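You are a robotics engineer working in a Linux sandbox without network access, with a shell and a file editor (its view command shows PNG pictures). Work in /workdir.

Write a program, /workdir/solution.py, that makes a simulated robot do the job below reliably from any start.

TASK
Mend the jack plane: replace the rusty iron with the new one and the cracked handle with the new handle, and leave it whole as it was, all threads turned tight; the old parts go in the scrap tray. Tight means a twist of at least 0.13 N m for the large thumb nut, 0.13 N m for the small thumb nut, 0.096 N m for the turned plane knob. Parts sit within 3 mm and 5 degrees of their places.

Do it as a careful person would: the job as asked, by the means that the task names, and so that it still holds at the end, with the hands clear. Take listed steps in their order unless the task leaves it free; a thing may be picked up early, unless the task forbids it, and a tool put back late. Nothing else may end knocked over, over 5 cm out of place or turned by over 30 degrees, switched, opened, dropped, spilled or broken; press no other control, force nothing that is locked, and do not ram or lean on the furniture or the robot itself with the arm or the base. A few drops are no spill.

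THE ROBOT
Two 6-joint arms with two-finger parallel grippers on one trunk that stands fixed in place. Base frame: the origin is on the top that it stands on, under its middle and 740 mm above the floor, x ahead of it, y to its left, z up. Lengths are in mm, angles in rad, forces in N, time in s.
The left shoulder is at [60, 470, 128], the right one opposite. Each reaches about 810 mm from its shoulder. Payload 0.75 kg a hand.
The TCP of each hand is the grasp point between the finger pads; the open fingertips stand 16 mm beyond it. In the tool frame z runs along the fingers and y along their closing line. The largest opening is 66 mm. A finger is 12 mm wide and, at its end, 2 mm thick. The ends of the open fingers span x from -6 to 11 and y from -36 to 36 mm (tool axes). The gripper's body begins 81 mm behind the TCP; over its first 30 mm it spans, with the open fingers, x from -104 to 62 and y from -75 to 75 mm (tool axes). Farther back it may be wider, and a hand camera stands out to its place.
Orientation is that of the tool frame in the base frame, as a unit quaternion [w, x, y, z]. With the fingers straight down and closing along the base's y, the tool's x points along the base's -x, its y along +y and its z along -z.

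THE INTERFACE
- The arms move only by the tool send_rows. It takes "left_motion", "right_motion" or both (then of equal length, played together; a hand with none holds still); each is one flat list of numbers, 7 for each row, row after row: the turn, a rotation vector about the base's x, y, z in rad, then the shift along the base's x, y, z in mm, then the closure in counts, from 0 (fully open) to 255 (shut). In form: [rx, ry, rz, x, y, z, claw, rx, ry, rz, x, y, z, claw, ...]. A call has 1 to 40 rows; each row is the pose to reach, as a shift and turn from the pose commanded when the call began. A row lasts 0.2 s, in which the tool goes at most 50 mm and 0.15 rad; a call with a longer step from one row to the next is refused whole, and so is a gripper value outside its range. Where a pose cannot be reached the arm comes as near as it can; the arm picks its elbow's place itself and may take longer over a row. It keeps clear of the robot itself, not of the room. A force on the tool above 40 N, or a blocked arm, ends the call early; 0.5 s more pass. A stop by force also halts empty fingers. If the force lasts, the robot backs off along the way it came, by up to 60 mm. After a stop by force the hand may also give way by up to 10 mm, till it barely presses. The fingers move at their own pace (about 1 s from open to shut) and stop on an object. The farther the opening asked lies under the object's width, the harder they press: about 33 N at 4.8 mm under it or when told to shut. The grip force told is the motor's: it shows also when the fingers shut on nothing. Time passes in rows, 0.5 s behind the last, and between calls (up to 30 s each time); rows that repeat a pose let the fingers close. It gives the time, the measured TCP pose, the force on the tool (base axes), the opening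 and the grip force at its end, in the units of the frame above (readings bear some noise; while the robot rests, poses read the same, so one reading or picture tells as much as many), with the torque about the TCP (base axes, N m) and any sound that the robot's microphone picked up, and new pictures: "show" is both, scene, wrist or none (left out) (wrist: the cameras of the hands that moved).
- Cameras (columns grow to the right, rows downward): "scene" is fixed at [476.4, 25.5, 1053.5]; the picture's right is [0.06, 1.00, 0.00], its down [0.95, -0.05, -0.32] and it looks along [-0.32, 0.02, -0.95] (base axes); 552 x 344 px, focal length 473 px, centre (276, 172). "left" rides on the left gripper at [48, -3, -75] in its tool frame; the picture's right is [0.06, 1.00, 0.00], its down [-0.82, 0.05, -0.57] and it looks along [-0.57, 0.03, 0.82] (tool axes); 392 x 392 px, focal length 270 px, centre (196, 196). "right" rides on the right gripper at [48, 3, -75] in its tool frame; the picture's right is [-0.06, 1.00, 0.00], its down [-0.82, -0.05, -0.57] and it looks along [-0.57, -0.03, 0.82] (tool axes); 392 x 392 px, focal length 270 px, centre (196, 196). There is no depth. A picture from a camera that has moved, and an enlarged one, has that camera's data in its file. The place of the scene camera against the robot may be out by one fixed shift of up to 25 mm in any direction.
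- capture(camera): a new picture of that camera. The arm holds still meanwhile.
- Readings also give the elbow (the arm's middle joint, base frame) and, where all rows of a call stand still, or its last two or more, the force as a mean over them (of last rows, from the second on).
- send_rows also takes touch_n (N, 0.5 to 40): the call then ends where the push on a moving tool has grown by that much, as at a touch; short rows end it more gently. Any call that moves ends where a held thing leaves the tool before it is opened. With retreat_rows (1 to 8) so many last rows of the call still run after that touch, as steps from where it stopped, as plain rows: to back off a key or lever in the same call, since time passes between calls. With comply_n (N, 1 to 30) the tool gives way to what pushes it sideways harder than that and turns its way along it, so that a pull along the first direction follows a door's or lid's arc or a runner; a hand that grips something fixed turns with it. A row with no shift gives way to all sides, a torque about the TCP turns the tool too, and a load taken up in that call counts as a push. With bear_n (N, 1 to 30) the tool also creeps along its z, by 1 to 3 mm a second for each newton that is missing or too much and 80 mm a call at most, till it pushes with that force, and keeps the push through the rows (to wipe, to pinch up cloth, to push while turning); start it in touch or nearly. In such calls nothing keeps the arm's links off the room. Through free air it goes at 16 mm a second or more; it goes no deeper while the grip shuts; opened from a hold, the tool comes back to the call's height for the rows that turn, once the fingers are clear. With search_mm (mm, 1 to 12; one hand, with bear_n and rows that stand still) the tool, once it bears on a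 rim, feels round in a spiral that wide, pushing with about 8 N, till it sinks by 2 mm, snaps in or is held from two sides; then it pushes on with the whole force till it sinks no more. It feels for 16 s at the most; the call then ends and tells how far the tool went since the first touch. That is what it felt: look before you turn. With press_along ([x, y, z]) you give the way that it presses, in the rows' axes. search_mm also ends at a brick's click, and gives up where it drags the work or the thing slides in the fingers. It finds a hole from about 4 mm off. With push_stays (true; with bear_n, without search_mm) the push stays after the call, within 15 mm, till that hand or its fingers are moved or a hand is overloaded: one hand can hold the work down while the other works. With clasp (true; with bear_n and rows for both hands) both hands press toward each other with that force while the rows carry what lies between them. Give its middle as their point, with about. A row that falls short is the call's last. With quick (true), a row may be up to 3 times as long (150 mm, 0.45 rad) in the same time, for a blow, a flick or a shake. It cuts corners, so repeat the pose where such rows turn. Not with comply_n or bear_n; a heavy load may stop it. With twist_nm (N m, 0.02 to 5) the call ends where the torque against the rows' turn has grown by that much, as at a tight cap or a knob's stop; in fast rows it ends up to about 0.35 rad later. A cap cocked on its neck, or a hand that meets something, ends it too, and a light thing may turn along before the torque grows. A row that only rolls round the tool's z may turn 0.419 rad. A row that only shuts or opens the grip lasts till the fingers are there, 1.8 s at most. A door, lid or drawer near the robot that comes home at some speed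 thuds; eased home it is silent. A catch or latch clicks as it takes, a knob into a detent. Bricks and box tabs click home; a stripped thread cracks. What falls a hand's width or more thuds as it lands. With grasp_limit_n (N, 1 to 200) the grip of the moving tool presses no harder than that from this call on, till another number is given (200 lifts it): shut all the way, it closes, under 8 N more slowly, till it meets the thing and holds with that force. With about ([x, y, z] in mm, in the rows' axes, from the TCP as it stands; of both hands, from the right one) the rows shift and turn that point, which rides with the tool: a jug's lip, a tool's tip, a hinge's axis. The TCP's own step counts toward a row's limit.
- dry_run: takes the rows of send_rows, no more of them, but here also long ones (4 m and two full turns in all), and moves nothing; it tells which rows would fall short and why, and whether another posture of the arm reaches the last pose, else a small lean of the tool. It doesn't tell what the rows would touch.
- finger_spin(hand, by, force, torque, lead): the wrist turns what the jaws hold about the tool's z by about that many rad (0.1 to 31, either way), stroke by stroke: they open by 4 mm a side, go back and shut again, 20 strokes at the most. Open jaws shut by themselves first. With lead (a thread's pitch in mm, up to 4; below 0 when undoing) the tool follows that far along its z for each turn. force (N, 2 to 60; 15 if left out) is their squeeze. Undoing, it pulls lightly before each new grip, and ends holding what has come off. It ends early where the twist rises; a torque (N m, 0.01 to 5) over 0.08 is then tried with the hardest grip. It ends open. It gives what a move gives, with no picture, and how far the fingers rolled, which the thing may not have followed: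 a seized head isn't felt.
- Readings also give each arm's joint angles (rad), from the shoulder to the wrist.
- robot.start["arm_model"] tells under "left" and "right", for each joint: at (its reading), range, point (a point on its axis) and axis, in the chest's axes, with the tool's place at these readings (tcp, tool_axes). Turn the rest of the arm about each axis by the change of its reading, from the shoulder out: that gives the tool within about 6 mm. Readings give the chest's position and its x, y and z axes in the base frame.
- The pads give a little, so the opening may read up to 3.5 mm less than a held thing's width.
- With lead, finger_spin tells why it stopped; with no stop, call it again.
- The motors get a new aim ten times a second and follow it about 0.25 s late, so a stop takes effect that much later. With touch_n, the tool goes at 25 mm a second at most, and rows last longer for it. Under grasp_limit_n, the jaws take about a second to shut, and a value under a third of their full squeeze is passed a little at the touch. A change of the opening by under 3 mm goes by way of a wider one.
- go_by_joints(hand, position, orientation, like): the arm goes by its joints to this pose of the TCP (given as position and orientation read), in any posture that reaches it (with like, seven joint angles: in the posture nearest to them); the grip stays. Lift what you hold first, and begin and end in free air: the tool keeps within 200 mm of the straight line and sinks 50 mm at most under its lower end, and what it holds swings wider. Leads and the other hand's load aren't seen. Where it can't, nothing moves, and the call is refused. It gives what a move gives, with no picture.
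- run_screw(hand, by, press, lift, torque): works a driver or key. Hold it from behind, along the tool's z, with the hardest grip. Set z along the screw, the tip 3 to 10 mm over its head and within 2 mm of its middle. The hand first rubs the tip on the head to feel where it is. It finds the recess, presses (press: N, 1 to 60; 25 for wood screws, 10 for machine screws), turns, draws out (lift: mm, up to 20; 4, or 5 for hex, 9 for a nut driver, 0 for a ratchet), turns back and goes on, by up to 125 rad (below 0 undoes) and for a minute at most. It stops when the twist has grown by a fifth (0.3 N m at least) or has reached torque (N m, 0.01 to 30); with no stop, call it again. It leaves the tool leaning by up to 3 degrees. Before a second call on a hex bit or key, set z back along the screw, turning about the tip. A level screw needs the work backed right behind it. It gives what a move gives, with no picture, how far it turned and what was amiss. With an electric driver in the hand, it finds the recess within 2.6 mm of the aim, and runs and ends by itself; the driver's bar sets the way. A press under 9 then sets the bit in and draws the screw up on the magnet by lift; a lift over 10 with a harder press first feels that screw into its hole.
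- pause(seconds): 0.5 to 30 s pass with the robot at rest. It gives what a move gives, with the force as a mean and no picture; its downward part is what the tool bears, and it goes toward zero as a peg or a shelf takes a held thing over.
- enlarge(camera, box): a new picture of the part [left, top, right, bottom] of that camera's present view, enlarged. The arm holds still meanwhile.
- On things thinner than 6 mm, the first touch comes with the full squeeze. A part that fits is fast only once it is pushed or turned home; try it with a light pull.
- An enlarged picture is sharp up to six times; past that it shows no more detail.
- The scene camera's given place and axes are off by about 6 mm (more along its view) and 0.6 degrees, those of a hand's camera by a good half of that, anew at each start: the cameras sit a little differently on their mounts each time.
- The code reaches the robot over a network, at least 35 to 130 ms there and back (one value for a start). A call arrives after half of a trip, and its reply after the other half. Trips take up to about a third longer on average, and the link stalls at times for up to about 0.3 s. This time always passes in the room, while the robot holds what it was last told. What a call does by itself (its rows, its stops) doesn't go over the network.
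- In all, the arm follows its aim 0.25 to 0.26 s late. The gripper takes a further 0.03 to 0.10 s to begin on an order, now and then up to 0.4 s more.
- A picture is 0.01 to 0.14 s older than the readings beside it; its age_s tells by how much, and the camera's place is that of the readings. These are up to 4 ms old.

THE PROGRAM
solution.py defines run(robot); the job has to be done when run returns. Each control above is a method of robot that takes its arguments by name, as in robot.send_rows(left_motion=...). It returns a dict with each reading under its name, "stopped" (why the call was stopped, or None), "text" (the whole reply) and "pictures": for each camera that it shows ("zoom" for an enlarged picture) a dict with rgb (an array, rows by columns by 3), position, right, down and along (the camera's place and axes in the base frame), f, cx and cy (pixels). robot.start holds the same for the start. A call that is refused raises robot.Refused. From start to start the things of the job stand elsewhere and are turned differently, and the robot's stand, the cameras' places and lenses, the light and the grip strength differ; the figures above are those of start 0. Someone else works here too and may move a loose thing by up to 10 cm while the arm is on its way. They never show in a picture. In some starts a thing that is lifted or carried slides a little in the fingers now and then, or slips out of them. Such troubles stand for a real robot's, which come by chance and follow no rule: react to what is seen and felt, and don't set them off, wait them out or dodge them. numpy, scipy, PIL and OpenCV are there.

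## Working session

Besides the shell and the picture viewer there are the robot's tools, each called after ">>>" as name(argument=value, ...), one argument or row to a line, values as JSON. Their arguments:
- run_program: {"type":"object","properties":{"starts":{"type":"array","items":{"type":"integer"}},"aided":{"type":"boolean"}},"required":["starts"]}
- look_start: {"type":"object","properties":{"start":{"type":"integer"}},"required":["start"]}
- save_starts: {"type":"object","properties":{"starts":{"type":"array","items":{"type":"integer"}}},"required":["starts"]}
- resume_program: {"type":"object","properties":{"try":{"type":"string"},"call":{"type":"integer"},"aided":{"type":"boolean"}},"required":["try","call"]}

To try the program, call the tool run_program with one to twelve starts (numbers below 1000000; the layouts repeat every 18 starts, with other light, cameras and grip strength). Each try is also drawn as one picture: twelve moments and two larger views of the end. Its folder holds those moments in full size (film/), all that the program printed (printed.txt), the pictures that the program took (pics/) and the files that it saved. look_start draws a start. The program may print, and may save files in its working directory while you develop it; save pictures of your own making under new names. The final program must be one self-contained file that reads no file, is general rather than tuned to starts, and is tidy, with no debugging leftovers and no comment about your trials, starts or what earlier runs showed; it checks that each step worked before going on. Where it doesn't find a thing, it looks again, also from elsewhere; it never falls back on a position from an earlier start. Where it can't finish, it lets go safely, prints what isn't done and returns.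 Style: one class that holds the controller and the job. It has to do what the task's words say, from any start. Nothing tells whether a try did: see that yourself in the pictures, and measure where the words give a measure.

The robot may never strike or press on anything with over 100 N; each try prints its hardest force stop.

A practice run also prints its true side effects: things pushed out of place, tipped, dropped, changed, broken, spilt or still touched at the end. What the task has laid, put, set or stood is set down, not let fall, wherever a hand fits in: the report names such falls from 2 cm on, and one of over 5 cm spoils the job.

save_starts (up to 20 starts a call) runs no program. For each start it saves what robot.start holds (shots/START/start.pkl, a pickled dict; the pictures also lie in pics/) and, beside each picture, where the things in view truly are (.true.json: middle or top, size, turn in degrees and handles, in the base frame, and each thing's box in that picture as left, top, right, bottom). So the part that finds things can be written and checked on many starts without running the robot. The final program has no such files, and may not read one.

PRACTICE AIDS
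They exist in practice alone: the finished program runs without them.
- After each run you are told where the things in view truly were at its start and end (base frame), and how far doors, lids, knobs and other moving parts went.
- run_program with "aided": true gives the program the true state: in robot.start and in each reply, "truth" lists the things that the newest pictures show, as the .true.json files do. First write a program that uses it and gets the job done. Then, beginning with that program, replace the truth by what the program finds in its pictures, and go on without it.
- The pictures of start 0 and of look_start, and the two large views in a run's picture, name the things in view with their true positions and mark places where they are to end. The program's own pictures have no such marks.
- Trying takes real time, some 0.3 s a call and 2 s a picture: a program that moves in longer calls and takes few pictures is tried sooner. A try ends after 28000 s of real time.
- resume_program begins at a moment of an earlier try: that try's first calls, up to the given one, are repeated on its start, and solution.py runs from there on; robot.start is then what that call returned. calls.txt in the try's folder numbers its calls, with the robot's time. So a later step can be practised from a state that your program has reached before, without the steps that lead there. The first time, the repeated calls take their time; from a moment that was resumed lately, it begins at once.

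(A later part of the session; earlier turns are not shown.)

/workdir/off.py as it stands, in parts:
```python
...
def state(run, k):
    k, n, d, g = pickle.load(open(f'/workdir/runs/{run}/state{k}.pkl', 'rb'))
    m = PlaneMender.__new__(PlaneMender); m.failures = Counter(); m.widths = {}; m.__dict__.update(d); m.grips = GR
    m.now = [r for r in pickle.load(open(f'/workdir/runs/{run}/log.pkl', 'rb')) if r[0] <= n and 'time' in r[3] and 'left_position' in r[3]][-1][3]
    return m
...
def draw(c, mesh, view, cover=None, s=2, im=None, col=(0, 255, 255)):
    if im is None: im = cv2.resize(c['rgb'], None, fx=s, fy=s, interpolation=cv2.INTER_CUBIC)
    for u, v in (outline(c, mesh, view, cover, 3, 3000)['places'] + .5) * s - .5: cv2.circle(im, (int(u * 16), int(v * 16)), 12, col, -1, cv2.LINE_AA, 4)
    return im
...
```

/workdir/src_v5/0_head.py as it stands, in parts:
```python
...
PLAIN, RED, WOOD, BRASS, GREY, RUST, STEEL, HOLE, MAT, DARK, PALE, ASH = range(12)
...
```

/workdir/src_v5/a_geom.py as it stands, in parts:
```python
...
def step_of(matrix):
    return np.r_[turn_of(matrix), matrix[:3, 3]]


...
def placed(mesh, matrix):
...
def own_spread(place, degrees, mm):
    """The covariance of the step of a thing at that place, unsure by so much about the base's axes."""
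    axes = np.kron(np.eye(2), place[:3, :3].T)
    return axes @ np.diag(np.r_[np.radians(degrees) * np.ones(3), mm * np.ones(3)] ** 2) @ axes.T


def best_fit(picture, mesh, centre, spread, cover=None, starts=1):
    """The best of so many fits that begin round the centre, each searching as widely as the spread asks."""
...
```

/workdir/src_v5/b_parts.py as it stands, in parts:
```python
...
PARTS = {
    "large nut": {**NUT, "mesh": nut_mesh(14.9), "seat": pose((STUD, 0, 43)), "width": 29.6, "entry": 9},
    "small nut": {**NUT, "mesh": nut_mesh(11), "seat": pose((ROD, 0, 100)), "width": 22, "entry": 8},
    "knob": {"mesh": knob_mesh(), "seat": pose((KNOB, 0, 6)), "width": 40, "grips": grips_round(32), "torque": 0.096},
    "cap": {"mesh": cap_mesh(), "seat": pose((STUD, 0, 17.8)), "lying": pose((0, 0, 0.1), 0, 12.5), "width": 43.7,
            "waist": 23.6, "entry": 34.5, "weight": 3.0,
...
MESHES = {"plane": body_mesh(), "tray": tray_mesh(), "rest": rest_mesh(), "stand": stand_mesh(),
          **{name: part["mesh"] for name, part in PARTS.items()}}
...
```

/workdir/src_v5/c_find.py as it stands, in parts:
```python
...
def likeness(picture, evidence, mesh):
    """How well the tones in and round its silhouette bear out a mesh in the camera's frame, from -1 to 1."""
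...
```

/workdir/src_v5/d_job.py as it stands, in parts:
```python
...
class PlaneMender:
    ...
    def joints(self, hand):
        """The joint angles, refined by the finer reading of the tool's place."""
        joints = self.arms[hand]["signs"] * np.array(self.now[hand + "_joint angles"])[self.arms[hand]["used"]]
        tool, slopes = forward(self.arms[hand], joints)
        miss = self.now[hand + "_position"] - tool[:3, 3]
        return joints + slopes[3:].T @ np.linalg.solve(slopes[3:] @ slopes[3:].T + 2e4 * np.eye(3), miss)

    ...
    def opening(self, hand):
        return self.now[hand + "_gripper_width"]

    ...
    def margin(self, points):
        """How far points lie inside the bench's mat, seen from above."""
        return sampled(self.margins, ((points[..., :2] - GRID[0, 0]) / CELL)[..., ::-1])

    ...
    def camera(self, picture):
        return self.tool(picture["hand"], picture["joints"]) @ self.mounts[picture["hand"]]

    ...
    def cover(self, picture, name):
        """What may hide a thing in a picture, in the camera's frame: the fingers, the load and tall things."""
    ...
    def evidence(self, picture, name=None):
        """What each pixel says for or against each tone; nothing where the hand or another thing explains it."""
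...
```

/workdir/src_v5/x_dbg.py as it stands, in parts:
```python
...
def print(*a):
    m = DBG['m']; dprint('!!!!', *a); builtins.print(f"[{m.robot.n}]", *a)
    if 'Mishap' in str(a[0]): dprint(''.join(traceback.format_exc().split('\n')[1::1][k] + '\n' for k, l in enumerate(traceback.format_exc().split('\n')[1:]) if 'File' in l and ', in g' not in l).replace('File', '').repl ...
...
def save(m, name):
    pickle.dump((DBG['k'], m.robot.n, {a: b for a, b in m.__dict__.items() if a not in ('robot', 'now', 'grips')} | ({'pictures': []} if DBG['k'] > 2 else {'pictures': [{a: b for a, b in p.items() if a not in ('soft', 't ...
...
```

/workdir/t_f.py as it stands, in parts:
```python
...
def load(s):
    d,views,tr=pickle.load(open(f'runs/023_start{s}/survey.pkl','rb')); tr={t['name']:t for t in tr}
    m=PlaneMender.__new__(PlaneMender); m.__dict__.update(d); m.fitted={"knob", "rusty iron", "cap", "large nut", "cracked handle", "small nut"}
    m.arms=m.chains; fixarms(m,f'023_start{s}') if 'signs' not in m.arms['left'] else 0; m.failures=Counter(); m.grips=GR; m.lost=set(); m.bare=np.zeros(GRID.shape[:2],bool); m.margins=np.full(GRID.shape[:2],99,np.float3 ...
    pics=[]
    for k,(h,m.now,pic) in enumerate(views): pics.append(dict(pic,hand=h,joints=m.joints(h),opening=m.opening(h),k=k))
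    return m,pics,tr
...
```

View /workdir/runs/048_start238/film.png

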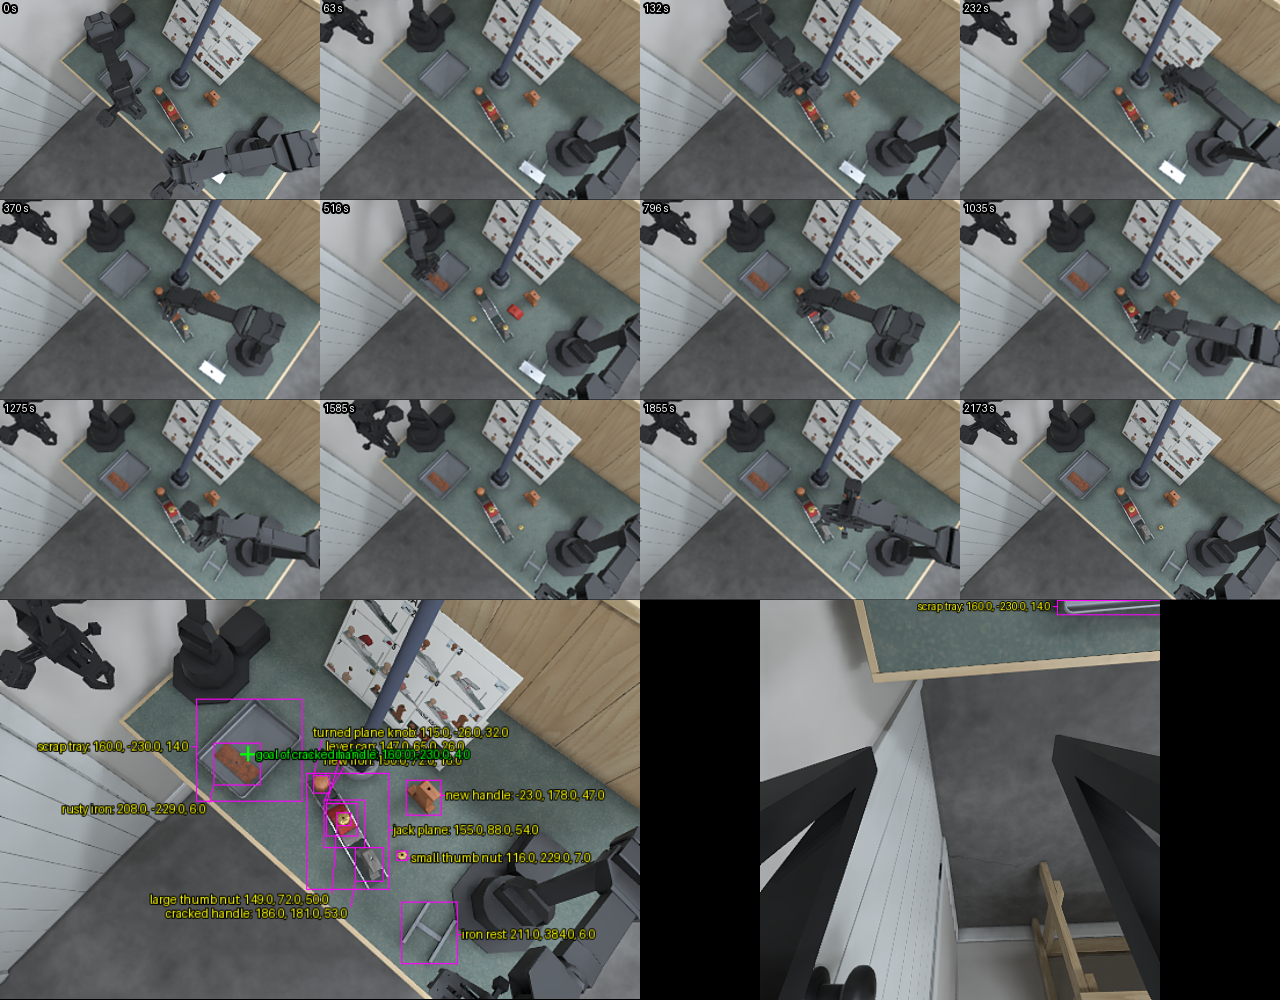

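```bash
cd /workdir && sed -n 395,640p src/d_job.py
```

```text
        mm, degrees = norm(off[:3, 3]), tilt(off) if name in self.turns else np.degrees(norm(turn_of(off)))
        return mm < 2.8 * leniency and degrees < 4 * leniency

    # ----------------------------------------------------------------------- finding
    def viewpoints(self, hand, point, height):
        """Poses of the tool, so high over the bench, from which its camera sees the point; the easiest first."""
        points, poses = self.obstacles(), []
        for yaw, back in product(range(0, 360, 30), (0.0, 0.25, 0.5)):
            tool = pose((*point[:2], 0), yaw) @ gripping((-back * height, 0, height))
            joints = self.solve(hand, tool)
            if joints is not None and self.clearance(tool, OPEN, points, self.held.get(hand)) > 30:
                cost = 4 * abs(back - 0.22) + abs(joints - self.joints(hand)).max() / 3
                poses.append((cost + self.strain(hand, tool, OPEN, points, 0), tool))
        return [tool for _, tool in sorted(poses, key=first)]

    def nearest_hand(self, name):
        return min(self.held or HANDS, key=lambda hand: norm(self.place_of(name)[:2, 3] - SHOULDERS[hand]))

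    def views(self, hand, point, heights):
        """Pictures of a point on the bench from these heights, each from another side."""
        used = []
        if hand not in self.held:
            self.set_opening(hand, OPEN)
        for height in heights:
            tools = self.viewpoints(hand, point, height)
            tools.sort(key=lambda tool: any(norm(turn_of(inv(tool) @ other)) < 1 for other in used))
            tool = next((tool for tool in tools[:8] if self.route(hand, tool)), None)
            if tool is not None:
                used.append(tool)
                self.travel(hand, tool)
                yield self.photo(hand)

    def overview(self):
        """Pictures that together show the whole bench, from one hand and then the other."""
        for hand in sorted(HANDS, key=lambda hand: hand != self.busy):
            side = np.sign(SHOULDERS[hand][1])
            if hand not in self.held:
                self.set_opening(hand, OPEN)
            for x, y, yaw in OUTLOOKS:
                self.travel(hand, gripping((x, side * y, 300), side * yaw))
                yield self.photo(hand)

    def candidates(self, name, pictures):
        """Where a thing may be, going by these pictures: places with their pictures, the likeliest first."""
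        yaws = np.arange(0, 360, 30 if "nut" in name else 12 if name in PARTS else 6)
        rests = [(rest, self.whole(name)) for rest in resting(name)]
        if name == "new iron":
            rests.append((ON_REST, joined(MESHES[name], placed(MESHES["rest"], inv(ON_REST)))))
        if "handle" in name:
            rests += [(pose((0, 0, 11), roll=roll), MESHES[name]) for roll in (65, -65)]
        elif name in PARTS:
            rests += [(pose((0, 0, height)) @ rests[0][0], MESHES[name]) for height in (20, 40)]
        guesses, found = [], []
        for picture in pictures:
            camera, evidence = self.camera(picture), self.evidence(picture, name)
            for rest, mesh in rests:
                guesses += [(score, place @ rest, picture, evidence, mesh)
                            for score, place in sightings(picture, camera, evidence, placed(mesh, rest), yaws)]
            if name in PARTS and "plane" in self.places and len(pictures) == 1:
                guesses.append((1, self.places["plane"] @ PARTS[name]["seat"], picture, evidence, MESHES[name]))
        guesses = [guess for guess in guesses if self.margin(guess[1][None, :3, 3]) > -55]
        for _, place, picture, evidence, mesh in sorted(guesses, key=first, reverse=True)[:16]:
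            camera, spread = self.camera(picture), own_spread(place, 7 if name in PARTS else 3, 5)
            view, share, _ = best_fit(picture, mesh, inv(camera) @ place, spread, self.cover(picture, name), 6)
            found.append((share * likeness(picture, evidence, placed(mesh, view)), camera @ view, picture))
        return [find[1:] for find in sorted(found, key=first, reverse=True) if find[0] > 0.35]

    def refit(self, name, place, pictures, degrees, scatter):
        """Lays a part on the edges of pictures in turn; gives its place, and its view and share of edges in each."""
        spread, fits = own_spread(place, degrees, 3), []
        for picture in 2 * pictures:
            camera, spread = self.camera(picture), spread + own_spread(place, scatter / 2, scatter)
            cover = self.cover(picture, name)
            view, share, spread = best_fit(picture, MESHES[name], inv(camera) @ place, spread, cover)
            place = camera @ view
            fits.append((view, share))
        return place, *zip(*fits[len(pictures):])

    def tumbled(self, name, pictures, allowed, rivals=()):
        """Where in the allowed part of the grid a part in any posture may be, going by pictures from several sides.

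        Gives places with their clearest pictures, the likeliest first. Places given as rivals compete with a lead."""
        tone, views, found = SKINS[name]["paint"][0], [], []
        for picture in pictures:
            layer = np.minimum(self.evidence(picture, name)[tone], 2 * picture["tones"][tone] - 1).astype(np.float32)
            views.append((picture, self.camera(picture), layer * ~silhouette(picture, self.cover(picture, None), 2)))
        surface = {key: values[::1 + len(values) // 250] for key, values in SKINS[name].items()}
        for rank, place in enumerate((*rivals, *tumbles(views, surface, allowed))):
            place, _, shares = self.refit(name, place, pictures, 5, 0.7)
            score = sum(shares) + 3 * coverage(views, surface, place[None])[0] + 0.15 * (rank < len(rivals))
            found.append((score, place, pictures[np.argmax(shares)]))
        return [find[1:] for find in sorted(found, key=first, reverse=True) if find[0] > 1.5]

    def enlarged(self, picture, name):
        """The part of the newest picture that shows a nut, enlarged."""
        middle = pixels(picture, moved(inv(self.camera(picture)) @ self.places[name], DISC[:3, 3]))
        middle = np.clip(middle, 33, np.subtract(picture["rgb"].shape[1::-1], 33)).round().astype(int)
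        zoom = self.robot.enlarge(camera=picture["hand"], box=[*(middle - 33).tolist(), *(middle + 33).tolist()])
        return dict(zoom["pictures"]["zoom"], **{key: picture[key] for key in ("hand", "joints", "opening")})

    def poise(self, name, zooms):
        """The place of a loose nut in the posture that suits its enlarged pictures best."""
        middle, halves = pose((self.places[name] @ DISC)[:3, 3]), list(map(halved, zooms))

        def fit(place):
            place, views, shares = self.refit(name, place, halves, 10, 1.5)
            return np.mean(shares) + 0.2 * np.mean(list(map(ribbing, zooms, views))), place

        fits = sorted((fit(middle @ pose(yaw=yaw, pitch=pitch) @ inv(DISC))
                       for pitch, count in ((0, 1), (30, 6), (60, 10), (90, 12), (120, 10), (150, 6), (180, 1))
                       for yaw in np.arange(count) * 360 / count), key=first, reverse=True)[:3]
        fits += [fit(place @ DISC @ pose(roll=180) @ inv(DISC)) for _, place in fits]
        place = max(fits, key=first)[1] @ DISC
        return usual(name, pose((middle - place)[:3, 3]) @ place @ inv(DISC))

    def adopt(self, name, place, picture):
        """Takes a sighting as a thing's place; tells whether the picture bears it out."""
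        if name in PARTS and "plane" in self.places and self.seated(name, place, 1.6):
            self.assume(name, self.places["plane"] @ PARTS[name]["seat"], 0.7, (1, 1, 0.7 + 2 * (name in self.turns)))
        elif name in PARTS:
            self.assume(name, usual(name, place), 8, 15)
        else:
            self.assume(name, levelled(name, place), (0.1, 0.1, 4), (25, 25, 0.2))
        return self.confirm(name, picture, 12)

    def study(self, hand, name):
        """Looks at a thing closely from several sides, and settles which way round it lies; tells if it is there."""
        pictures, zooms = [], []
        for picture in self.views(hand, self.places[name][:3, 3], np.add((200, 170, 150), 70 * (hand in self.held))):
            if not self.confirm(name, picture, 12):
                return False
            pictures.append(picture)
            if "nut" in name and not self.on_bolt(name):
                zooms.append(self.enlarged(picture, name))
        place = other = self.places[name]
        if name == "new iron" and sum(map(self.bevel, pictures)) < -0.06:
            other = place @ pose(yaw=180)
        elif zooms:
            other = self.poise(name, zooms)
        elif "waist" in PARTS.get(name, ()) and len(pictures) > 1:
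            finds = self.tumbled(name, pictures, norm(GRID - place[:2, 3], axis=2) < 70, [place])
            other = finds[0][0] if finds else place
        if zooms or norm(turn_of(inv(place) @ other)) > 0.3:
            self.assume(name, other, 2, 4)
            pictures = [picture for picture in pictures if self.confirm(name, picture, 4)]
        if pictures and name in PARTS:
            self.classify(name, pictures[-1])
        return bool(pictures)

    def bevel(self, picture):
        """How much more the new iron's shade breaks off where its bevel should be than at its other end."""
        points = [(x, y, min(2, 23 + 0.41 * x))
                  for x in (-55.5, -46.5, -37.5, 37.5, 46.5, 55.5) for y in range(-16, 17, 2)]
        places = pixels(picture, moved(inv(self.camera(picture)) @ self.places["new iron"], points))
        shades = np.log(sampled(picture["rgb"].mean(axis=2), places) + 4).reshape(2, 3, -1).mean(axis=2)
        return abs(shades @ (1, -2, 1)) @ (1, -1)

    def classify(self, name, picture):
        """Notes what a part rests on, where that is its seat, the bench, the tray or the iron's rest."""
        place = self.places[name]
        if name in self.turns and self.on_bolt(name) and self.height(name) < PARTS[name]["entry"] and tilt(place) < 15:
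            self.turns[name] = np.clip(max(self.height(name) / PITCH, self.turns[name]), 0, TURNS)
        elif not self.seated(name, place):
            floors = (4,) if self.in_tray(name) else (0, 12) if name == "new iron" else (0,)
            if "plane" in self.places and (abs((inv(self.places["plane"]) @ place)[:2, 3]) < (150, 25)).all():
                floors = (SOLE,)
            flat = min((levelled(name, place, floor) for floor in floors), key=lambda flat: abs((flat - place)[2, 3]))
            alone = self.rooms(name, [flat], 1)[0] > 4
            if abs((flat - place)[2, 3]) < 5 + 3 * alone and posture(name, place)[1] < 4 + 11 * alone:
                self.assume(name, flat, (0.2, 0.2, 2), (3, 3, 0.3))
                self.confirm(name, picture, 4)
            elif (sunk := -moved(place, MESHES[name]["a"])[:, 2].min()) > 1:
                self.assume(name, pose((0, 0, sunk)) @ place, 2, (3, 3, 1))
                self.confirm(name, picture, 4)
            if name == "new iron" and abs((ON_REST - place)[2, 3]) < 5 and "rest" not in self.places:
                self.assume("rest", self.places[name] @ inv(ON_REST), 0, 0)
            return
        self.fitted.add(name)
        del self.places[name]

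    def guesses(self, name, last):
        """Places that a thing may have, with their pictures: round its last place first, then all over the bench."""
        rounds = [(self.overview(), True)]
        if last is not None:
            nearby = self.views(self.nearest_hand(name), last[:3, 3], (280, 240, 260, 220))
            rounds.insert(0, (nearby, norm(GRID - last[:2, 3], axis=2) < 180))
        for shots, allowed in rounds:
            pictures = []
            for picture in shots:
                pictures.append(picture)
                yield from self.candidates(name, [picture])[:1]
            if name in PARTS and len(pictures) > 1:
                yield from self.tumbled(name, pictures, allowed & (self.margins > 0))[:2]

    def search(self, name):
        """Looks for a thing till a close look bears out a guess; the job can do without the iron's rest."""
        last = self.places.get(name)
        self.lost.add(name)
        for place, picture in self.guesses(name, last):
            if name == "new iron" and last is not None and abs(heading(inv(last) @ place)) > 90:
                place = place @ pose(yaw=180)
            try:
                if self.adopt(name, place, picture) and self.study(self.nearest_hand(name), name):
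                    return self.lost.discard(name)
            finally:
                if name in self.lost and last is not None:
                    self.places[name] = last
        if name != "rest":
            raise RuntimeError(f"the {name} is not to be found")
        self.lost.discard(name)
        del self.places[name]

    def sight(self, name):
        """Looks for a thing in the pictures of the whole bench."""
        if any(self.adopt(name, *candidate) for candidate in self.candidates(name, self.pictures)[:3]):
            for picture in sorted(self.pictures, key=lambda picture: -self.shows(picture, name)):
                if self.shows(picture, name) > 0.6:
                    self.confirm(name, picture, 8)
        else:
            self.places.pop(name, None)

    def chart(self):
        """Maps how far each point of the grid lies inside the bench's mat, and if an elbow has a wall behind it."""
        leaning = [name for name, place in self.places.items() if posture(name, place)[1] > 5]
        self.bare |= cKDTree(self.obstacles(leaning)[:, :2]).query(GRID, distance_upper_bound=30)[0] < 30
        for picture in self.pictures:
            mat = from_above(picture, self.camera(picture), self.evidence(picture)[MAT] > 0) > 0.5
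            self.bare |= cv2.morphologyEx(np.uint8(mat), cv2.MORPH_OPEN, np.ones((6, 6))) > 0
        inside, outside = (cv2.distanceTransform(np.uint8(side), cv2.DIST_L2, 5) for side in (self.bare, ~self.bare))
        self.margins = CELL * (inside - outside)
        for picture in self.pictures[::len(OUTLOOKS)]:
            if picture["tones"][PALE][len(picture["rgb"]) // 2:].mean() < 0.15:
                self.arms[picture["hand"]]["elbow room"] = 150

    def prepare(self, hand):
        """Brings a hand to its place of waiting and finds its camera's seat."""
        self.play(hand, np.linspace(self.joints(hand), self.solve(hand, PARKED[hand]), 8)[1:])
        self.anchor(hand)
        for yaw in (0, 40, -40, 170):
            if yaw:
                self.travel(hand, PARKED[hand] @ pose(yaw=yaw))
            if self.calibrate(hand):
                return
        raise RuntimeError(f"the {hand} camera does not make out the fingers")

    def locate(self, *names):
```

```bash
cd /workdir && cat off.py; ls runs/048_start238/*.pkl | tr '\n' ' '; ls runs/048_start238/pics | grep png | sed -n '/^50[0-9]/p;/^51[01]/p' | tr '\n' ' '; cat src/c_find.py
```

```text
exec(open('/workdir/solution.py').read().split('# ---- development only')[0])
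import pickle, time, glob, dev
np.set_printoptions(suppress=True, linewidth=200, precision=2)
GR = {name: [grip for grip in part["grips"] if passes(name, grip[0])] for name, part in PARTS.items()}
def state(run, k):
    k, n, d, g = pickle.load(open(f'/workdir/runs/{run}/state{k}.pkl', 'rb'))
    m = PlaneMender.__new__(PlaneMender); m.failures = Counter(); m.widths = {}; m.__dict__.update(d); m.grips = GR
    m.now = [r for r in pickle.load(open(f'/workdir/runs/{run}/log.pkl', 'rb')) if r[0] <= n and 'time' in r[3] and 'left_position' in r[3]][-1][3]
    return m
def shots(run):
    """(call, hand, reply, picture file) for each logged hand picture"""
    L = [(n, 'left' if 'left_motion' in kw else 'right', r) for n, k, kw, r in pickle.load(open(f'/workdir/runs/{run}/log.pkl', 'rb')) if kw.get('show') == 'wrist']
    fs = sorted((f for f in glob.glob(f'/workdir/runs/{run}/pics/*.png') if f.endswith(('left.png', 'right.png'))), key=lambda f: int(f.split('/')[-1].split('_')[0]))
    return [(*l, f) for l, f in zip(L, fs[-len(L):])]
def draw(c, mesh, view, cover=None, s=2, im=None, col=(0, 255, 255)):
    if im is None: im = cv2.resize(c['rgb'], None, fx=s, fy=s, interpolation=cv2.INTER_CUBIC)
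    for u, v in (outline(c, mesh, view, cover, 3, 3000)['places'] + .5) * s - .5: cv2.circle(im, (int(u * 16), int(v * 16)), 12, col, -1, cv2.LINE_AA, 4)
    return im
def fixarms(m, s):
    d = pickle.load(open(f'/workdir/runs/{s}/log.pkl', 'rb'))
    for h in HANDS:
        a = m.arms[h]
        if 'signs' not in a:
            g = np.sign([-a['axes'][0, 2], 1, 1, 1, 1, -a['axes'][5] @ a['tool'][:3, 2]]); a['signs'] = g; a['axes'] = a['axes'] * g[:, None]; a['at'] = a['at'] * g
            a['cross'] = np.cross(np.eye(3), a['axes'][:, None]); m.errors[h][:6] *= g
def why(m, hand, tool, opening, points, lift):
    j = m.solve(hand, tool)
    if j is None: return 'unreach'
    if m.solve(hand, pose((0, 0, lift)) @ tool, j) is None: return 'nolift'
    back = tool @ pose((0, 0, -70))
    r = [m.clearance(w, opening, points) for w in (tool, (tool + back) / 2, back, pose((0, 0, lift)) @ tool)]
    return f"room {np.round(r, 0)} back {m.solve(hand, back, j) is not None} tres {m.trespass(tool):.0f} j5 {j[5]:.1f} => {m.strain(hand, tool, opening, points, lift):.1f}"
import json
from PIL import Image
def pics(run, m, lo, hi):
    out = []; now = m.now
    for n, hand, r, f in shots(run):
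        if lo <= n <= hi:
            m.now = r; j = json.load(open(f[:-4] + '.json')); j = j.get('camera', j)
            out.append(dict(rgb=np.array(Image.open(f).convert('RGB')), f=j['f'], cx=j['cx'], cy=j['cy'], hand=hand, joints=m.joints(hand), opening=m.opening(hand), truth=r.get('truth'), n=n))
    m.now = now
    return out
def with_zoom(run, P):
    """adds the enlarged picture that followed each picture"""
    S = {n: f for n, h, r, f in shots(run)}
    for p in P:
        f = S[p['n']]; k = int(f.split('/')[-1].split('_')[0]); z = f'/workdir/runs/{run}/pics/{k + 1:03d}_zoom'
        if glob.glob(z + '.png'):
            j = json.load(open(z + '.json')); p['zoom'] = dict(rgb=np.array(Image.open(z + '.png').convert('RGB')), f=j['f'], cx=j['cx'], cy=j['cy'], hand=p['hand'], joints=p['joints'], opening=p['opening'])
    return P
runs/048_start238/log.pkl runs/048_start238/state0.pkl runs/048_start238/state1.pkl runs/048_start238/state10.pkl runs/048_start238/state10r499.pkl runs/048_start238/state10r539.pkl runs/048_start238/state10r592.pkl runs/048_start238/state10r643.pkl runs/048_start238/state10r692.pkl runs/048_start238/state10r740.pkl runs/048_start238/state11.pkl runs/048_start238/state12.pkl runs/048_start238/state2.pkl runs/048_start238/state3.pkl runs/048_start238/state4.pkl runs/048_start238/state5.pkl runs/048_start238/state6.pkl runs/048_start238/state7.pkl runs/048_start238/state8.pkl runs/048_start238/state9.pkl 503_left.png 509_left.png 

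# --------------------------------------------------------------------------- finding things
NEUTRAL = np.array([0.095, 0.045])  # log(red / green) and log(blue / green) of grey, against the mat
HUES = {MAT: -NEUTRAL, RED: np.array([0.8, -0.1]), WOOD: np.array([0.36, -0.32]), RUST: np.array([0.42, -0.22]),
        BRASS: np.array([0.17, -0.4])}
CELL = 5.0
GRID = np.stack(np.meshgrid(np.arange(-260, 500, CELL), np.arange(-620, 620, CELL), indexing="ij"), axis=-1)


def fit_mount(shots, mount):
    """The camera's pose on the tool that best explains pictures of the fingers at known openings."""
    sets, centre, best = [], inv(mount), (mount, 0.0)
    for picture, opening in shots:
        mesh = finger_mesh(opening)
        tips = np.minimum(mesh["a"][:, 2], mesh["b"][:, 2]) > -31
        mesh.update({key: mesh[key][tips] for key in ("a", "b", "one", "two", "sharp", "tone")})
        sets.append((dict(picture, rgb=picture["rgb"][:round(picture["cy"] + 0.24 * picture["f"])]), mesh))
    for shift in product((0, -3, 3), (0, -3, 3), (0, -6, 6)):
        view, spread, shares = pose(shift) @ centre, camera_spread(centre, 0.35, (2.5, 2.5, 5)), []
        for picture, mesh in sets:
            view, share, spread = fit_edges([picture], mesh, view, spread, None, (8, 4, 2), None if shares else centre)
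            shares.append(share)
        best = max(best, (inv(view), np.mean(shares)), key=lambda fit: fit[1])
        if best[1] > 0.97:
            break
    return best


def silhouette(picture, mesh, margin=0, tone=None):
    """The pixels that a mesh in the camera's frame covers, or only its faces of one tone, with a margin."""
    mask = np.zeros(picture["rgb"].shape[:2], np.uint8)
    shown = (mesh["triangles"][..., 2].min(axis=1) > 5) & ((mesh["paint"] == tone) | (tone is None))
    for corners in pixels(picture, mesh["triangles"][shown]):
        cv2.fillConvexPoly(mask, np.clip(corners, -9000, 9000).round().astype(np.int32), 1)
    return cv2.dilate(mask, np.ones((2 * margin + 1,) * 2, np.uint8)) > 0


def from_above(picture, camera, image, height=0.0):
    """An image of the picture's size laid on the grid at that height; zero where the camera sees it badly or not."""
    points = np.dstack([GRID, np.full(GRID.shape[:2], height)])
    seen = moved(inv(camera), points)
    places = pixels(picture, seen)
    steep = norm(points[..., :2] - camera[:2, 3], axis=2) < 2.2 * (camera[2, 3] - height)
    return sampled(image.astype(np.float32), places) * (within(picture, places) & (seen[..., 2] > 20) & steep)


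def tone_maps(picture, camera, blind):
    """How well each pixel suits each tone, from 0 to 1. The greenest of the bench near the robot is the mat."""
    logs = np.log(cv2.GaussianBlur(picture["rgb"].astype(np.float32), (0, 0), 0.9) + 4)
    colours = np.dstack([logs[..., 0] - logs[..., 1], logs[..., 2] - logs[..., 1], logs[..., 1]])
    bench = from_above(picture, camera, ~blind & (colours[..., 2] > 3.6)) * (norm(GRID / (1, 1.7), axis=2) < 360) > 0.99
    samples = np.stack([from_above(picture, camera, colours[..., k])[bench] for k in range(3)], axis=1)
    samples = samples if len(samples) > 20 else colours.reshape(-1, 3)
    redness = samples @ (2, 1, 0)
    colours -= np.median(samples[redness <= np.percentile(redness, 8) + 0.08], axis=0)
    chroma, brightness = colours[..., :2] - NEUTRAL, colours[..., 2]
    maps = {}
    for tone, hue in HUES.items():
        depth = np.clip(chroma @ hue / (hue @ hue), 0.6, 1.4)[..., None]
        maps[tone] = np.exp(-(norm(chroma - depth * hue, axis=2) / (0.06 + 0.07 * norm(hue))) ** 4)
    colourless = norm(chroma, axis=2) < 0.17
    maps[MAT] *= (chroma @ unit(NEUTRAL) < -0.5 * norm(NEUTRAL)) & (logs.min(axis=2) < 5.46)
    maps[GREY] = colourless * (1 - maps[MAT]) * (brightness > -1)
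    maps[STEEL] = maps[GREY] * np.clip(2 + 3 * brightness, 0, 1)
    maps[ASH] = maps[GREY] * np.clip(chroma @ (20, -20) - 0.1, 0, 1)
    maps[PALE] = maps[GREY] * (brightness > 0.3)
    maps[DARK] = maps[PLAIN] = colourless * np.clip(-1 - 5 * brightness, 0, 1)
    return {tone: suits.astype(np.float16) for tone, suits in maps.items()}


def probes(mesh):
    """Points, tones and weights by which to spot a thing from above: some on each of its tones, some round it."""
    surface = skin(mesh, 3.0)
    points, paint = surface["points"], surface["paint"]
    near = cKDTree(points[:, :2]).query(points[:, :2], 12)[1]
    shown = paint[near[np.arange(len(points)), points[near, 2].argmax(axis=1)]] == paint
    groups = [(points[shown & (paint == tone)], tone) for tone in set(paint[shown])]
    groups = [(group[::1 + len(group) // 60], tone) for group, tone in groups if len(group) > 30 and tone != PLAIN]
    around = (points[::7, None, :2] + circle(11, 0, 8)[:, :2]).reshape(-1, 2)
    around = around[cKDTree(points[:, :2]).query(around)[0] > 9]
    weights = [0.65 / len(groups)] * len(groups) + [0.35]
    groups.append((np.c_[around, np.zeros(len(around))][::1 + len(around) // 60], MAT))
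    return [(point, tone, weight / len(group)) for (group, tone), weight in zip(groups, weights) for point in group]


def sightings(picture, camera, evidence, mesh, yaws):
    """The places where the tones speak most for a mesh that rests on the bench, with their scores."""
    marks, layers, scores = probes(mesh), {}, []
    for yaw in yaws:
        score, turn = np.zeros(GRID.shape[:2], np.float32), pose(yaw=yaw)[:2, :3] / CELL
        for point, tone, weight in marks:
            key = tone, round(point[2] / 8)
            if key not in layers:
                layer = from_above(picture, camera, evidence[tone], 8.0 * key[1])
                layer = (layer + cv2.dilate(layer, np.ones((3, 3)))) / 2
                layers[key] = np.pad(np.minimum(layer, 0.3 if tone == MAT else 1), 40)
            row, column = np.round(turn @ point + 40).astype(int)
            score += weight * layers[key][row:row + len(score), column:column + score.shape[1]]
        scores.append(score)
    scores, found = np.array(scores), []
    for _ in range(4):
        turn, row, column = np.unravel_index(scores.argmax(), scores.shape)
        found.append((scores.max(), pose((*GRID[row, column], 0), yaws[turn])))
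        alike = abs((yaws - yaws[turn] + 180) % 360 - 180) < 35
        scores[alike, max(row - 5, 0):row + 6, max(column - 5, 0):column + 6] = -1
    return found


def coverage(views, surface, places):
    """How much a surface covers, at each of many places, of what speaks for it in the views, less what is against."""
    total = 0
    for picture, camera, evidence in views:
        seen = (inv(camera) @ places)[:, :3].transpose(0, 2, 1)
        points = surface["points"] @ seen[:, :3] + seen[:, 3:]
        areas = np.maximum(-(surface["facing"] @ seen[:, :3] * unit(points)).sum(axis=2), 0)
        spots = pixels(picture, points)
        total += (areas * sampled(evidence, spots) * within(picture, spots)).mean(axis=1)
    lowest = (places[:, 2, :3] @ surface["points"].T).min(axis=1) + places[:, 2, 3]
    return total + 0.02 * np.minimum(lowest + 3, 0)


def climb(score, places, widths, radius):
    """Steps each of the places uphill in the score, and drops the worst and the alike on the way; the best first."""
    dice = np.random.default_rng(0)
    for width in widths:
        ways = np.linalg.qr(dice.normal(size=(6, 6)))[0] * width * np.repeat((1, 0.7 * radius), 3)
        steps = np.array([nudge(way) for way in (np.zeros(6), *ways, *-ways)])
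        scores = np.array([score(places @ step) for step in steps])
        places = (places @ steps[scores.argmax(axis=0)])[np.argsort(-scores.max(axis=0))]
        alike = np.einsum("aij,bij->ab", places[:, :3, :3], places[:, :3, :3]) > 2.93
        places = places[~np.tril(alike, -1).any(axis=1)][:len(places) * 7 // 8 + 2]
    return places


def tumbles(views, surface, allowed):
    """Distinct places, in any posture, at which a surface best covers its tone in views from several sides."""
    middle, heights = surface["points"].mean(axis=0), np.arange(5, 110, 10)
    surface = dict(surface, points=surface["points"] - middle)
    score, radius = partial(coverage, views, surface), norm(surface["points"], axis=1).mean()
    votes = np.array([sum(cv2.GaussianBlur(from_above(picture, camera, np.maximum(evidence, -0.1), height), (0, 0),
                                           0.5 * radius / CELL) for picture, camera, evidence in views) * allowed
                      for height in heights])
    level, row, column = np.unravel_index(votes.argmax(), votes.shape)
    places = np.tile(pose((*GRID[row, column], heights[level])), (300, 1, 1))
    places[:, :3, :3] = Rotation.from_quat(np.random.default_rng(0).normal(size=(300, 4))).as_matrix()
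    places = climb(score, places, np.geomspace(0.5, 0.1, 20), radius)
    halves = [np.eye(4), *(nudge(np.r_[np.pi * axis, 0, 0, 0]) for axis in np.linalg.svd(surface["points"])[2])]
    places = np.array([place @ half for place in places[:8] for half in halves])
    return climb(score, places, np.geomspace(0.25, 0.02, 30), radius)[:10] @ pose(-middle)


def halved(picture):
    return dict(picture, rgb=cv2.resize(picture["rgb"], None, fx=0.5, fy=0.5, interpolation=cv2.INTER_AREA),
                **{key: picture[key] / 2 for key in ("f", "cx", "cy")})


def ribbing(picture, view):
    """How well the face that a nut turns to the camera bears out the view: only its top is ribbed up to the hole."""
    facing = -view[:3, 2] @ unit(view[:3, 3])
    rings = np.array([circle(radius, 13.5 * (facing > 0), 90) for radius in np.arange(4.4, 7, 0.4)])
    shades = cv2.GaussianBlur(np.log(picture["rgb"].mean(axis=2) + 4), (0, 0), 1)
    roughness = np.median(abs(np.diff(sampled(shades, pixels(picture, moved(view, rings))), axis=1)))
    return facing ** 3 * np.clip(np.log((roughness + 1e-4) / 0.012), -1, 1)


def likeness(picture, evidence, mesh):
    """How well the tones in and round its silhouette bear out a mesh in the camera's frame, from -1 to 1."""
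    tones = set(mesh["paint"])
    inside = silhouette(picture, mesh)
    agreed = np.max([np.where(silhouette(picture, mesh, 0, tone), evidence[tone], -1) for tone in tones], axis=0)
    beside = silhouette(picture, mesh, 6) & ~silhouette(picture, mesh, 2)
    if not inside.any() or not beside.any():
        return -1.0
    unlike = np.where(evidence[MAT] > 0, 1, -np.max([np.maximum(evidence[tone], 0) for tone in tones], axis=0))
    framed = within(picture, pixels(picture, mesh["a"])).mean()
    return framed * (0.6 * agreed[inside].mean() + 0.4 * unlike[beside].mean())
```

```bash
cd /workdir && sed -n 255,395p src/d_job.py
```

```text
        aims = list(np.linspace(self.aims[hand], self.aims[hand] + turn, 2 + int(abs(turn[5]) / rate))[1:])
        return self.send(hand, aims + aims[-1:] * 2, **options)

    # ----------------------------------------------------------------------- seeing
    def photo(self, hand):
        """A picture from a hand's camera, with the state of that arm."""
        self.send(hand, [self.aims[hand]], show="wrist")
        return dict(self.now["pictures"][hand], hand=hand, joints=self.joints(hand), opening=self.opening(hand))

    def camera(self, picture):
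        return self.tool(picture["hand"], picture["joints"]) @ self.mounts[picture["hand"]]

    def calibrate(self, hand):
        """Finds the hand camera's true seat from the outlines of the fingers; tells whether that worked."""
        shots = []
        for width in (20, 42, OPEN):
            self.set_opening(hand, width)
            shots.append((self.photo(hand), self.opening(hand)))
        mount, share = fit_mount(shots, self.mounts[hand])
        if share > 0.8:
            self.mounts[hand] = mount
        return share > 0.8

    def assume(self, name, place, degrees, mm):
        """Starts afresh with a loose thing at a place, unsure by so much about the base's axes."""
        slots = self.slots[name]
        self.places[name] = place
        self.fitted.discard(name)
        self.spread[slots, :] = self.spread[:, slots] = 0
        self.spread[np.ix_(slots, slots)] = own_spread(place, degrees, mm)

    def whole(self, name, without=None):
        """A thing's mesh with the parts that are fitted to it."""
        parts = sorted(self.fitted - {without}) if name == "plane" else []
        return joined(MESHES[name], *[placed(MESHES[part], pose((0, 0, self.slack(part))) @ PARTS[part]["seat"])
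                                      for part in parts])

    def slack(self, name):
        """How far a nut has been run up its bolt."""
        return PITCH * np.clip(self.turns.get(name, 0), 0, TURNS)

    def cover(self, picture, name):
        """What may hide a thing in a picture, in the camera's frame: the fingers, the load and tall things."""
        hand, camera = picture["hand"], self.camera(picture)
        meshes = [placed(finger_mesh(picture["opening"]), inv(self.mounts[hand]))]
        if hand in self.held and self.held[hand][0] != name:
            meshes.append(placed(MESHES[self.held[hand][0]], inv(self.mounts[hand]) @ self.held[hand][1]))
        if name in self.places:
            meshes += [placed(self.whole(other), inv(camera) @ place) for other, place in self.places.items()
                       if other not in (name, "tray", "rest") and norm((place - self.places[name])[:2, 3]) < 170]
        return joined(*meshes)

    def confirm(self, name, picture, starts=1, leniency=0.0):
        """Fits a thing near its known place in a picture and corrects it and the arm; tells if it is there."""
        hand, joints = picture["hand"], picture["joints"]
        slots, change = np.r_[self.slots[hand], self.slots[name]], abs(joints - self.looked[hand])
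        self.spread[self.slots[hand], self.slots[hand]] += (ARM_DRIFT ** 2 * min(1, 0.02 + change.max())
                                                            + REACH_DRIFT ** 2 * min(1, change[:3].max()))
        self.looked[hand] = joints

        def view_with(step):
            tool = bent(self.arms[hand], joints, self.errors[hand] + step[:21])[0]
            return inv(tool @ self.mounts[hand]) @ self.places[name] @ nudge(step[21:])

        centre = view_with(np.zeros(27))
        slopes = np.transpose([step_of(inv(centre) @ view_with(step)) for step in np.eye(27) * 1e-4]) / 1e-4
        spread = slopes @ self.spread[np.ix_(slots, slots)] @ slopes.T + camera_spread(centre, 0.06, 0.2)
        view, share, left = best_fit(picture, self.whole(name), centre, spread, self.cover(picture, name), starts)
        if share < 0.68 - FAINT.get(name, 0) - leniency:
            return False
        gain = self.spread[:, slots] @ slopes.T @ inv(spread)
        step = gain @ step_of(inv(centre) @ view)
        self.spread -= gain @ (spread - left) @ gain.T
        for side in HANDS:
            self.errors[side] = self.errors[side] + step[self.slots[side]]
        for thing in self.places:
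            self.places[thing] = self.places[thing] @ nudge(step[self.slots[thing]])
        return True

    def shows(self, picture, name):
        """The share of a thing that lies in a picture and not behind the fingers."""
        points = moved(inv(self.camera(picture)) @ self.places[name], SKINS[name]["points"][::9])
        return np.mean(within(picture, pixels(picture, points)) & ~hidden(points, self.cover(picture, None)))

    def evidence(self, picture, name=None):
        """What each pixel says for or against each tone; nothing where the hand or another thing explains it."""
        camera = self.camera(picture)
        blind = silhouette(picture, self.cover(picture, None), 4)
        if "tones" not in picture:
            picture["tones"] = tone_maps(picture, camera, blind)
        tones = picture["tones"]
        for other in self.places.keys() - {name}:
            mesh = placed(self.whole(other), inv(camera) @ self.places[other])
            for tone in set(mesh["paint"]):
                alike = tones[tone] + (tone in (PLAIN, DARK)) * tones[GREY] - (other == "tray") * tones[ASH] > 0.2
                blind = blind | silhouette(picture, mesh, 4, tone) & alike
        return {tone: (2 * suits - 1) * ~blind for tone, suits in tones.items()}

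    def look(self, hand, name):
        """Takes a picture, checks the hand's load in it and corrects the place of a thing that may have been nudged."""
        picture, slots = self.photo(hand), self.slots[name]
        if hand in self.held:
            self.inspect(picture)
        self.spread[np.ix_(slots, slots)] += own_spread(self.places[name], (0, 0, 0.23), (0.7, 0.7, 0))
        if not self.confirm(name, picture) and not self.confirm(name, picture, 15, 0.15 if name == "plane" else 0.07):
            self.lost.add(name)
            raise RuntimeError(f"the {name} is not where it was")
        return picture

    def holds(self, hand):
        return abs(self.opening(hand) - self.widths[hand]) < 3.5

    def inspect(self, picture):
        """Measures how the load sits in the fingers."""
        hand = picture["hand"]
        (name, grip), mount = self.held[hand], self.mounts[hand]
        cover = self.cover(picture, name)
        if not self.holds(hand):
            raise RuntimeError(f"the {name} has left the fingers")
        degrees, mm = ((0.3, 0.3, 0.1), (0.1, 0.1, 1.5)) if name in self.turns else ((0.7, 2, 0.7), (1.2, 0.3, 1.2))
        for starts, slack in ((1, 1), (20, 4)):
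            spread = camera_spread(grip, slack * np.array(degrees), slack * np.array(mm))
            view, share, _ = best_fit(picture, MESHES[name], inv(mount) @ grip, spread, cover, starts)
            if share > 0.72 - FAINT.get(name, 0):
                break
        if share < 0.5 - FAINT.get(name, 0):
            raise RuntimeError(f"the {name} is not seen in the fingers")
        self.held[hand] = name, mount @ view

    def gauge(self, name, picture):
        """Where a part on the plane is seen to be, or None."""
        plane = inv(self.camera(picture)) @ self.places["plane"]
        cover = joined(self.cover(picture, None), placed(self.whole("plane", name), plane))
        spread = np.diag(np.r_[np.radians([2, 2, 3]), 1, 1, 3] ** 2)
        view, share, _ = best_fit(picture, MESHES[name], plane @ PARTS[name]["seat"], spread, cover, 6)
        return self.camera(picture) @ view if share > 0.65 else None

    def seated(self, name, place, leniency=1.0):
        """Whether a part at that place sits on its seat."""
        off = inv(self.places["plane"] @ PARTS[name]["seat"]) @ place
        mm, degrees = norm(off[:3, 3]), tilt(off) if name in self.turns else np.degrees(norm(turn_of(off)))
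```

```bash
cd /workdir && cat > t_s.py <<'EOF'
from off import *
run = '048_start238'
m = state(run, '10r499'); name = 'cracked handle'
L = {n: r for n, k, kw, r in pickle.load(open(f'runs/{run}/log.pkl', 'rb'))}
m.held = {}
m.places[name] = m.places['plane'] @ PARTS[name]['seat']
ims = []
for f in sorted(glob.glob(f'runs/{run}/pics/5[0-9][0-9]_left.png')):
    n = int(f.split('/')[-1][:3])
    k = next(k for k in (n, n + 1, n + 2, n - 1) if k in L and 'left_position' in L[k] and 'truth' in L[k] and [x for x in pickle.load(open(f'runs/{run}/log.pkl', 'rb')) if x[0] == k][0][2].get('show') == 'wrist')
    m.now = L[k]; j = json.load(open(f[:-4] + '.json')); j = j.get('camera', j)
    p = dict(rgb=np.array(Image.open(f).convert('RGB')), f=j['f'], cx=j['cx'], cy=j['cy'], hand='left', joints=m.joints('left'), opening=m.opening('left'))
    place = m.places['plane'] @ PARTS[name]['seat']; camera = m.camera(p); ev = m.evidence(p, name)
    view, share, _ = best_fit(p, MESHES[name], inv(camera) @ place, own_spread(place, 7, 5), m.cover(p, name), 6)
    print(n, k, 'share %.2f like %.2f' % (share, likeness(p, ev, placed(MESHES[name], view))), 'margin', m.margin(place[None, :3, 3]), step_of(inv(place) @ camera @ view))
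    ims.append(np.hstack([draw(p, MESHES[name], view, s=1), np.repeat(np.uint8(127 + 127 * ev[ASH].astype(float))[..., None], 3, 2), np.repeat(np.uint8(127 + 127 * ev[GREY].astype(float))[..., None], 3, 2)]))
Image.fromarray(np.vstack(ims[:3])).save('m.png')
EOF
python3 t_s.py; grep -n "FAINT =" src/*.py | grep -v x_; grep -n "ASH" src/[0a-e]*.py
```

```text
503 505 share 0.41 like -0.20 margin [138.91] [-0.    0.07  0.02 -1.93  0.19  1.15]
509 509 share 0.41 like -0.20 margin [138.91] [ 0.05 -0.03 -0.02  2.71 -4.18  0.8 ]
517 517 share 0.25 like -0.29 margin [138.91] [ 0.08  0.14 -0.05  2.24  0.76  1.78]
524 524 share 0.00 like -0.10 margin [138.91] [ 0.    0.    0.    0.04 -0.   -0.03]
527 528 share 0.00 like -1.00 margin [138.91] [-0.  0.  0.  0. -0.  0.]
535 535 share 0.00 like -1.00 margin [138.91] [ 0. -0.  0.  0.  0.  0.]
538 537 share 0.00 like -1.00 margin [138.91] [-0.  0.  0.  0. -0.  0.]
src/d_job.py:9:FAINT = {"tray": 0.1, "cracked handle": 0.18}
src/0_head.py:12:PLAIN, RED, WOOD, BRASS, GREY, RUST, STEEL, HOLE, MAT, DARK, PALE, ASH = range(12)
src/b_parts.py:132:    "cracked handle": {**HANDLE, "mesh": handle_mesh(ASH)},
src/c_find.py:66:    maps[ASH] = maps[GREY] * np.clip(chroma @ (20, -20) - 0.1, 0, 1)
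src/d_job.py:349:                alike = tones[tone] + (tone in (PLAIN, DARK)) * tones[GREY] - (other == "tray") * tones[ASH] > 0.2Traceback (most recent call last):
  File "/workdir/t_s.py", line 10, in <module>
    k = next(k for k in (n, n + 1, n + 2, n - 1) if k in L and 'left_position' in L[k] and 'truth' in L[k] and [x for x in pickle.load(open(f'runs/{run}/log.pkl', 'rb')) if x[0] == k][0][2].get('show') == 'wrist')
StopIteration
```

```bash
cd /workdir && sed -n '495,515p' runs/048_start238/calls.txt | tr '\n' ';'; echo; python3 - <<'EOF'
import pickle
L = pickle.load(open('/workdir/runs/048_start238/log.pkl', 'rb'))
print([(n, k, r.get('time'), kw.get('show')) for n, k, kw, r in L if 497 <= n <= 513])
EOF
cat runs/048_start238/pics/503_left.json | head -c 900; ls runs/048_start238/pics | grep png | tr '\n' ' ' | cut -c1-2500
```

```text
495 1074.0 s send_rows;496 1075.0 s send_rows;497 1077.1 s send_rows;498 1079.1 s send_rows;499 1081.5 s send_rows;500 1082.5 s send_rows;501 1083.2 s go_by_joints;502 1085.8 s send_rows;503 1087.2 s send_rows;504 1090.2 s send_rows;505 1091.0 s send_rows;506 1097.3 s send_rows;507 1098.1 s send_rows;508 1104.9 s send_rows;509 1105.7 s send_rows;510 1112.0 s send_rows;511 1112.9 s send_rows;512 1118.7 s send_rows;513 1127.3 s send_rows;514 1129.3 s send_rows;515 1130.0 s send_rows;
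[(497, 'send_rows', 1077.1, None), (498, 'send_rows', 1079.1, None), (499, 'send_rows', 1081.5, None), (500, 'send_rows', 1082.5, None), (501, 'go_by_joints', 1083.2, None), (502, 'send_rows', 1085.8, None), (503, 'send_rows', 1087.2, None), (504, 'send_rows', 1090.2, None), (505, 'send_rows', 1091.0, 'wrist'), (506, 'send_rows', 1097.3, None), (507, 'send_rows', 1098.1, 'wrist'), (508, 'send_rows', 1104.9, None), (509, 'send_rows', 1105.7, 'wrist'), (510, 'send_rows', 1112.0, None), (511, 'send_rows', 1112.9, 'wrist'), (512, 'send_rows', 1118.7, None), (513, 'send_rows', 1127.3, None)]
{"position": [220.7, 143.3, 198.0], "right": [-0.7518, -0.6593, 0.0016], "down": [-0.5369, 0.6137, 0.5789], "along": [-0.3827, 0.4344, -0.8154], "f": 270.1, "cx": 196.0, "cy": 196.0, "age_s": 0.042}000_left.png 000_right.png 000_scene.png 005_left.png 007_left.png 009_left.png 014_right.png 016_right.png 019_right.png 023_left.png 025_left.png 029_left.png 032_left.png 034_left.png 041_right.png 043_right.png 047_right.png 050_right.png 052_right.png 058_right.png 060_right.png 063_right.png 069_left.png 072_left.png 075_left.png 080_right.png 084_right.png 086_right.png 092_left.png 095_left.png 097_left.png 101_left.png 103_left.png 106_left.png 109_left.png 112_left.png 114_left.png 122_left.png 128_left.png 135_left.png 143_left.png 150_left.png 157_left.png 166_left.png 168_left.png 178_left.png 181_left.png 183_left.png 186_left.png 194_left.png 197_left.png 206_left.png 211_right.png 213_right.png 215_right.png 229_right.png 232_right.png 244_right.png 248_left.png 250_left.png 252_left.png 259_left.png 261_left.png 263_left.png 277_left.png 279_left.png 284_left.png 289_left.png 295_left.png 298_left.png 301_left.png 303_left.png 305_left.png 317_left.png 320_left.png 322_left.png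 336_left.png 338_left.png 341_left.png 346_left.png 349_left.png 354_left.png 356_left.png 359_left.png 361_left.png 372_left.png 376_left.png 378_left.png 380_left.png 382_left.png 392_left.png 400_left.png 405_left.png 411_left.png 418_left.png 426_left.png 435_left.png 459_left.png 469_left.png 474_left.png 476_left.png 478_left.png 484_left.png 489_left.png 496_left.png 503_left.png 509_left.png 517_left.png 524_left.png 527_left.png 535_left.png 538_left.png 540_left.png 542_left.png 555_left.png 557_left.png 559_left.png 561_left.png 565_left.png 567_left.png 571_left.png 573_left.png 575_left.png 579_right.png 581_right.png 584_right.png 586_right.png 589_right.png 595_left.png 598_left.png 600_left.png 602_left.png 605_left.png 607_left.png 610_left.png 612_left.png 615_left.png 618_left.png 621_left.png 623_left.png 626_left.png 628_left.png 631_left.png 635_right.png 637_right.png 640_right.png 642_right.png 644_right.png 651_left.png 654_left.png 656_left.png 658_left.png 661_left.png 663_left.png 665_left.png 667_left.png 670_left.png 672_left.png 676_left.png 678_left.png 680_left.png 684_left.png 688_right.png 690_right.png 693_right.png 695_right.png 697_right.png 704_left.png 707_left.png 709_left.png 711_left.png 714_left.png 716_left.png 718_left.png 720_left.png 723_left.png 726_left.png 729_left.png 732_left.png 734_left.png 736_left.png 740_right.png 742_right.png 745_right.png 747_right.png 749_right.png 755_left.png 758_left.png 760_left.png 7
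```

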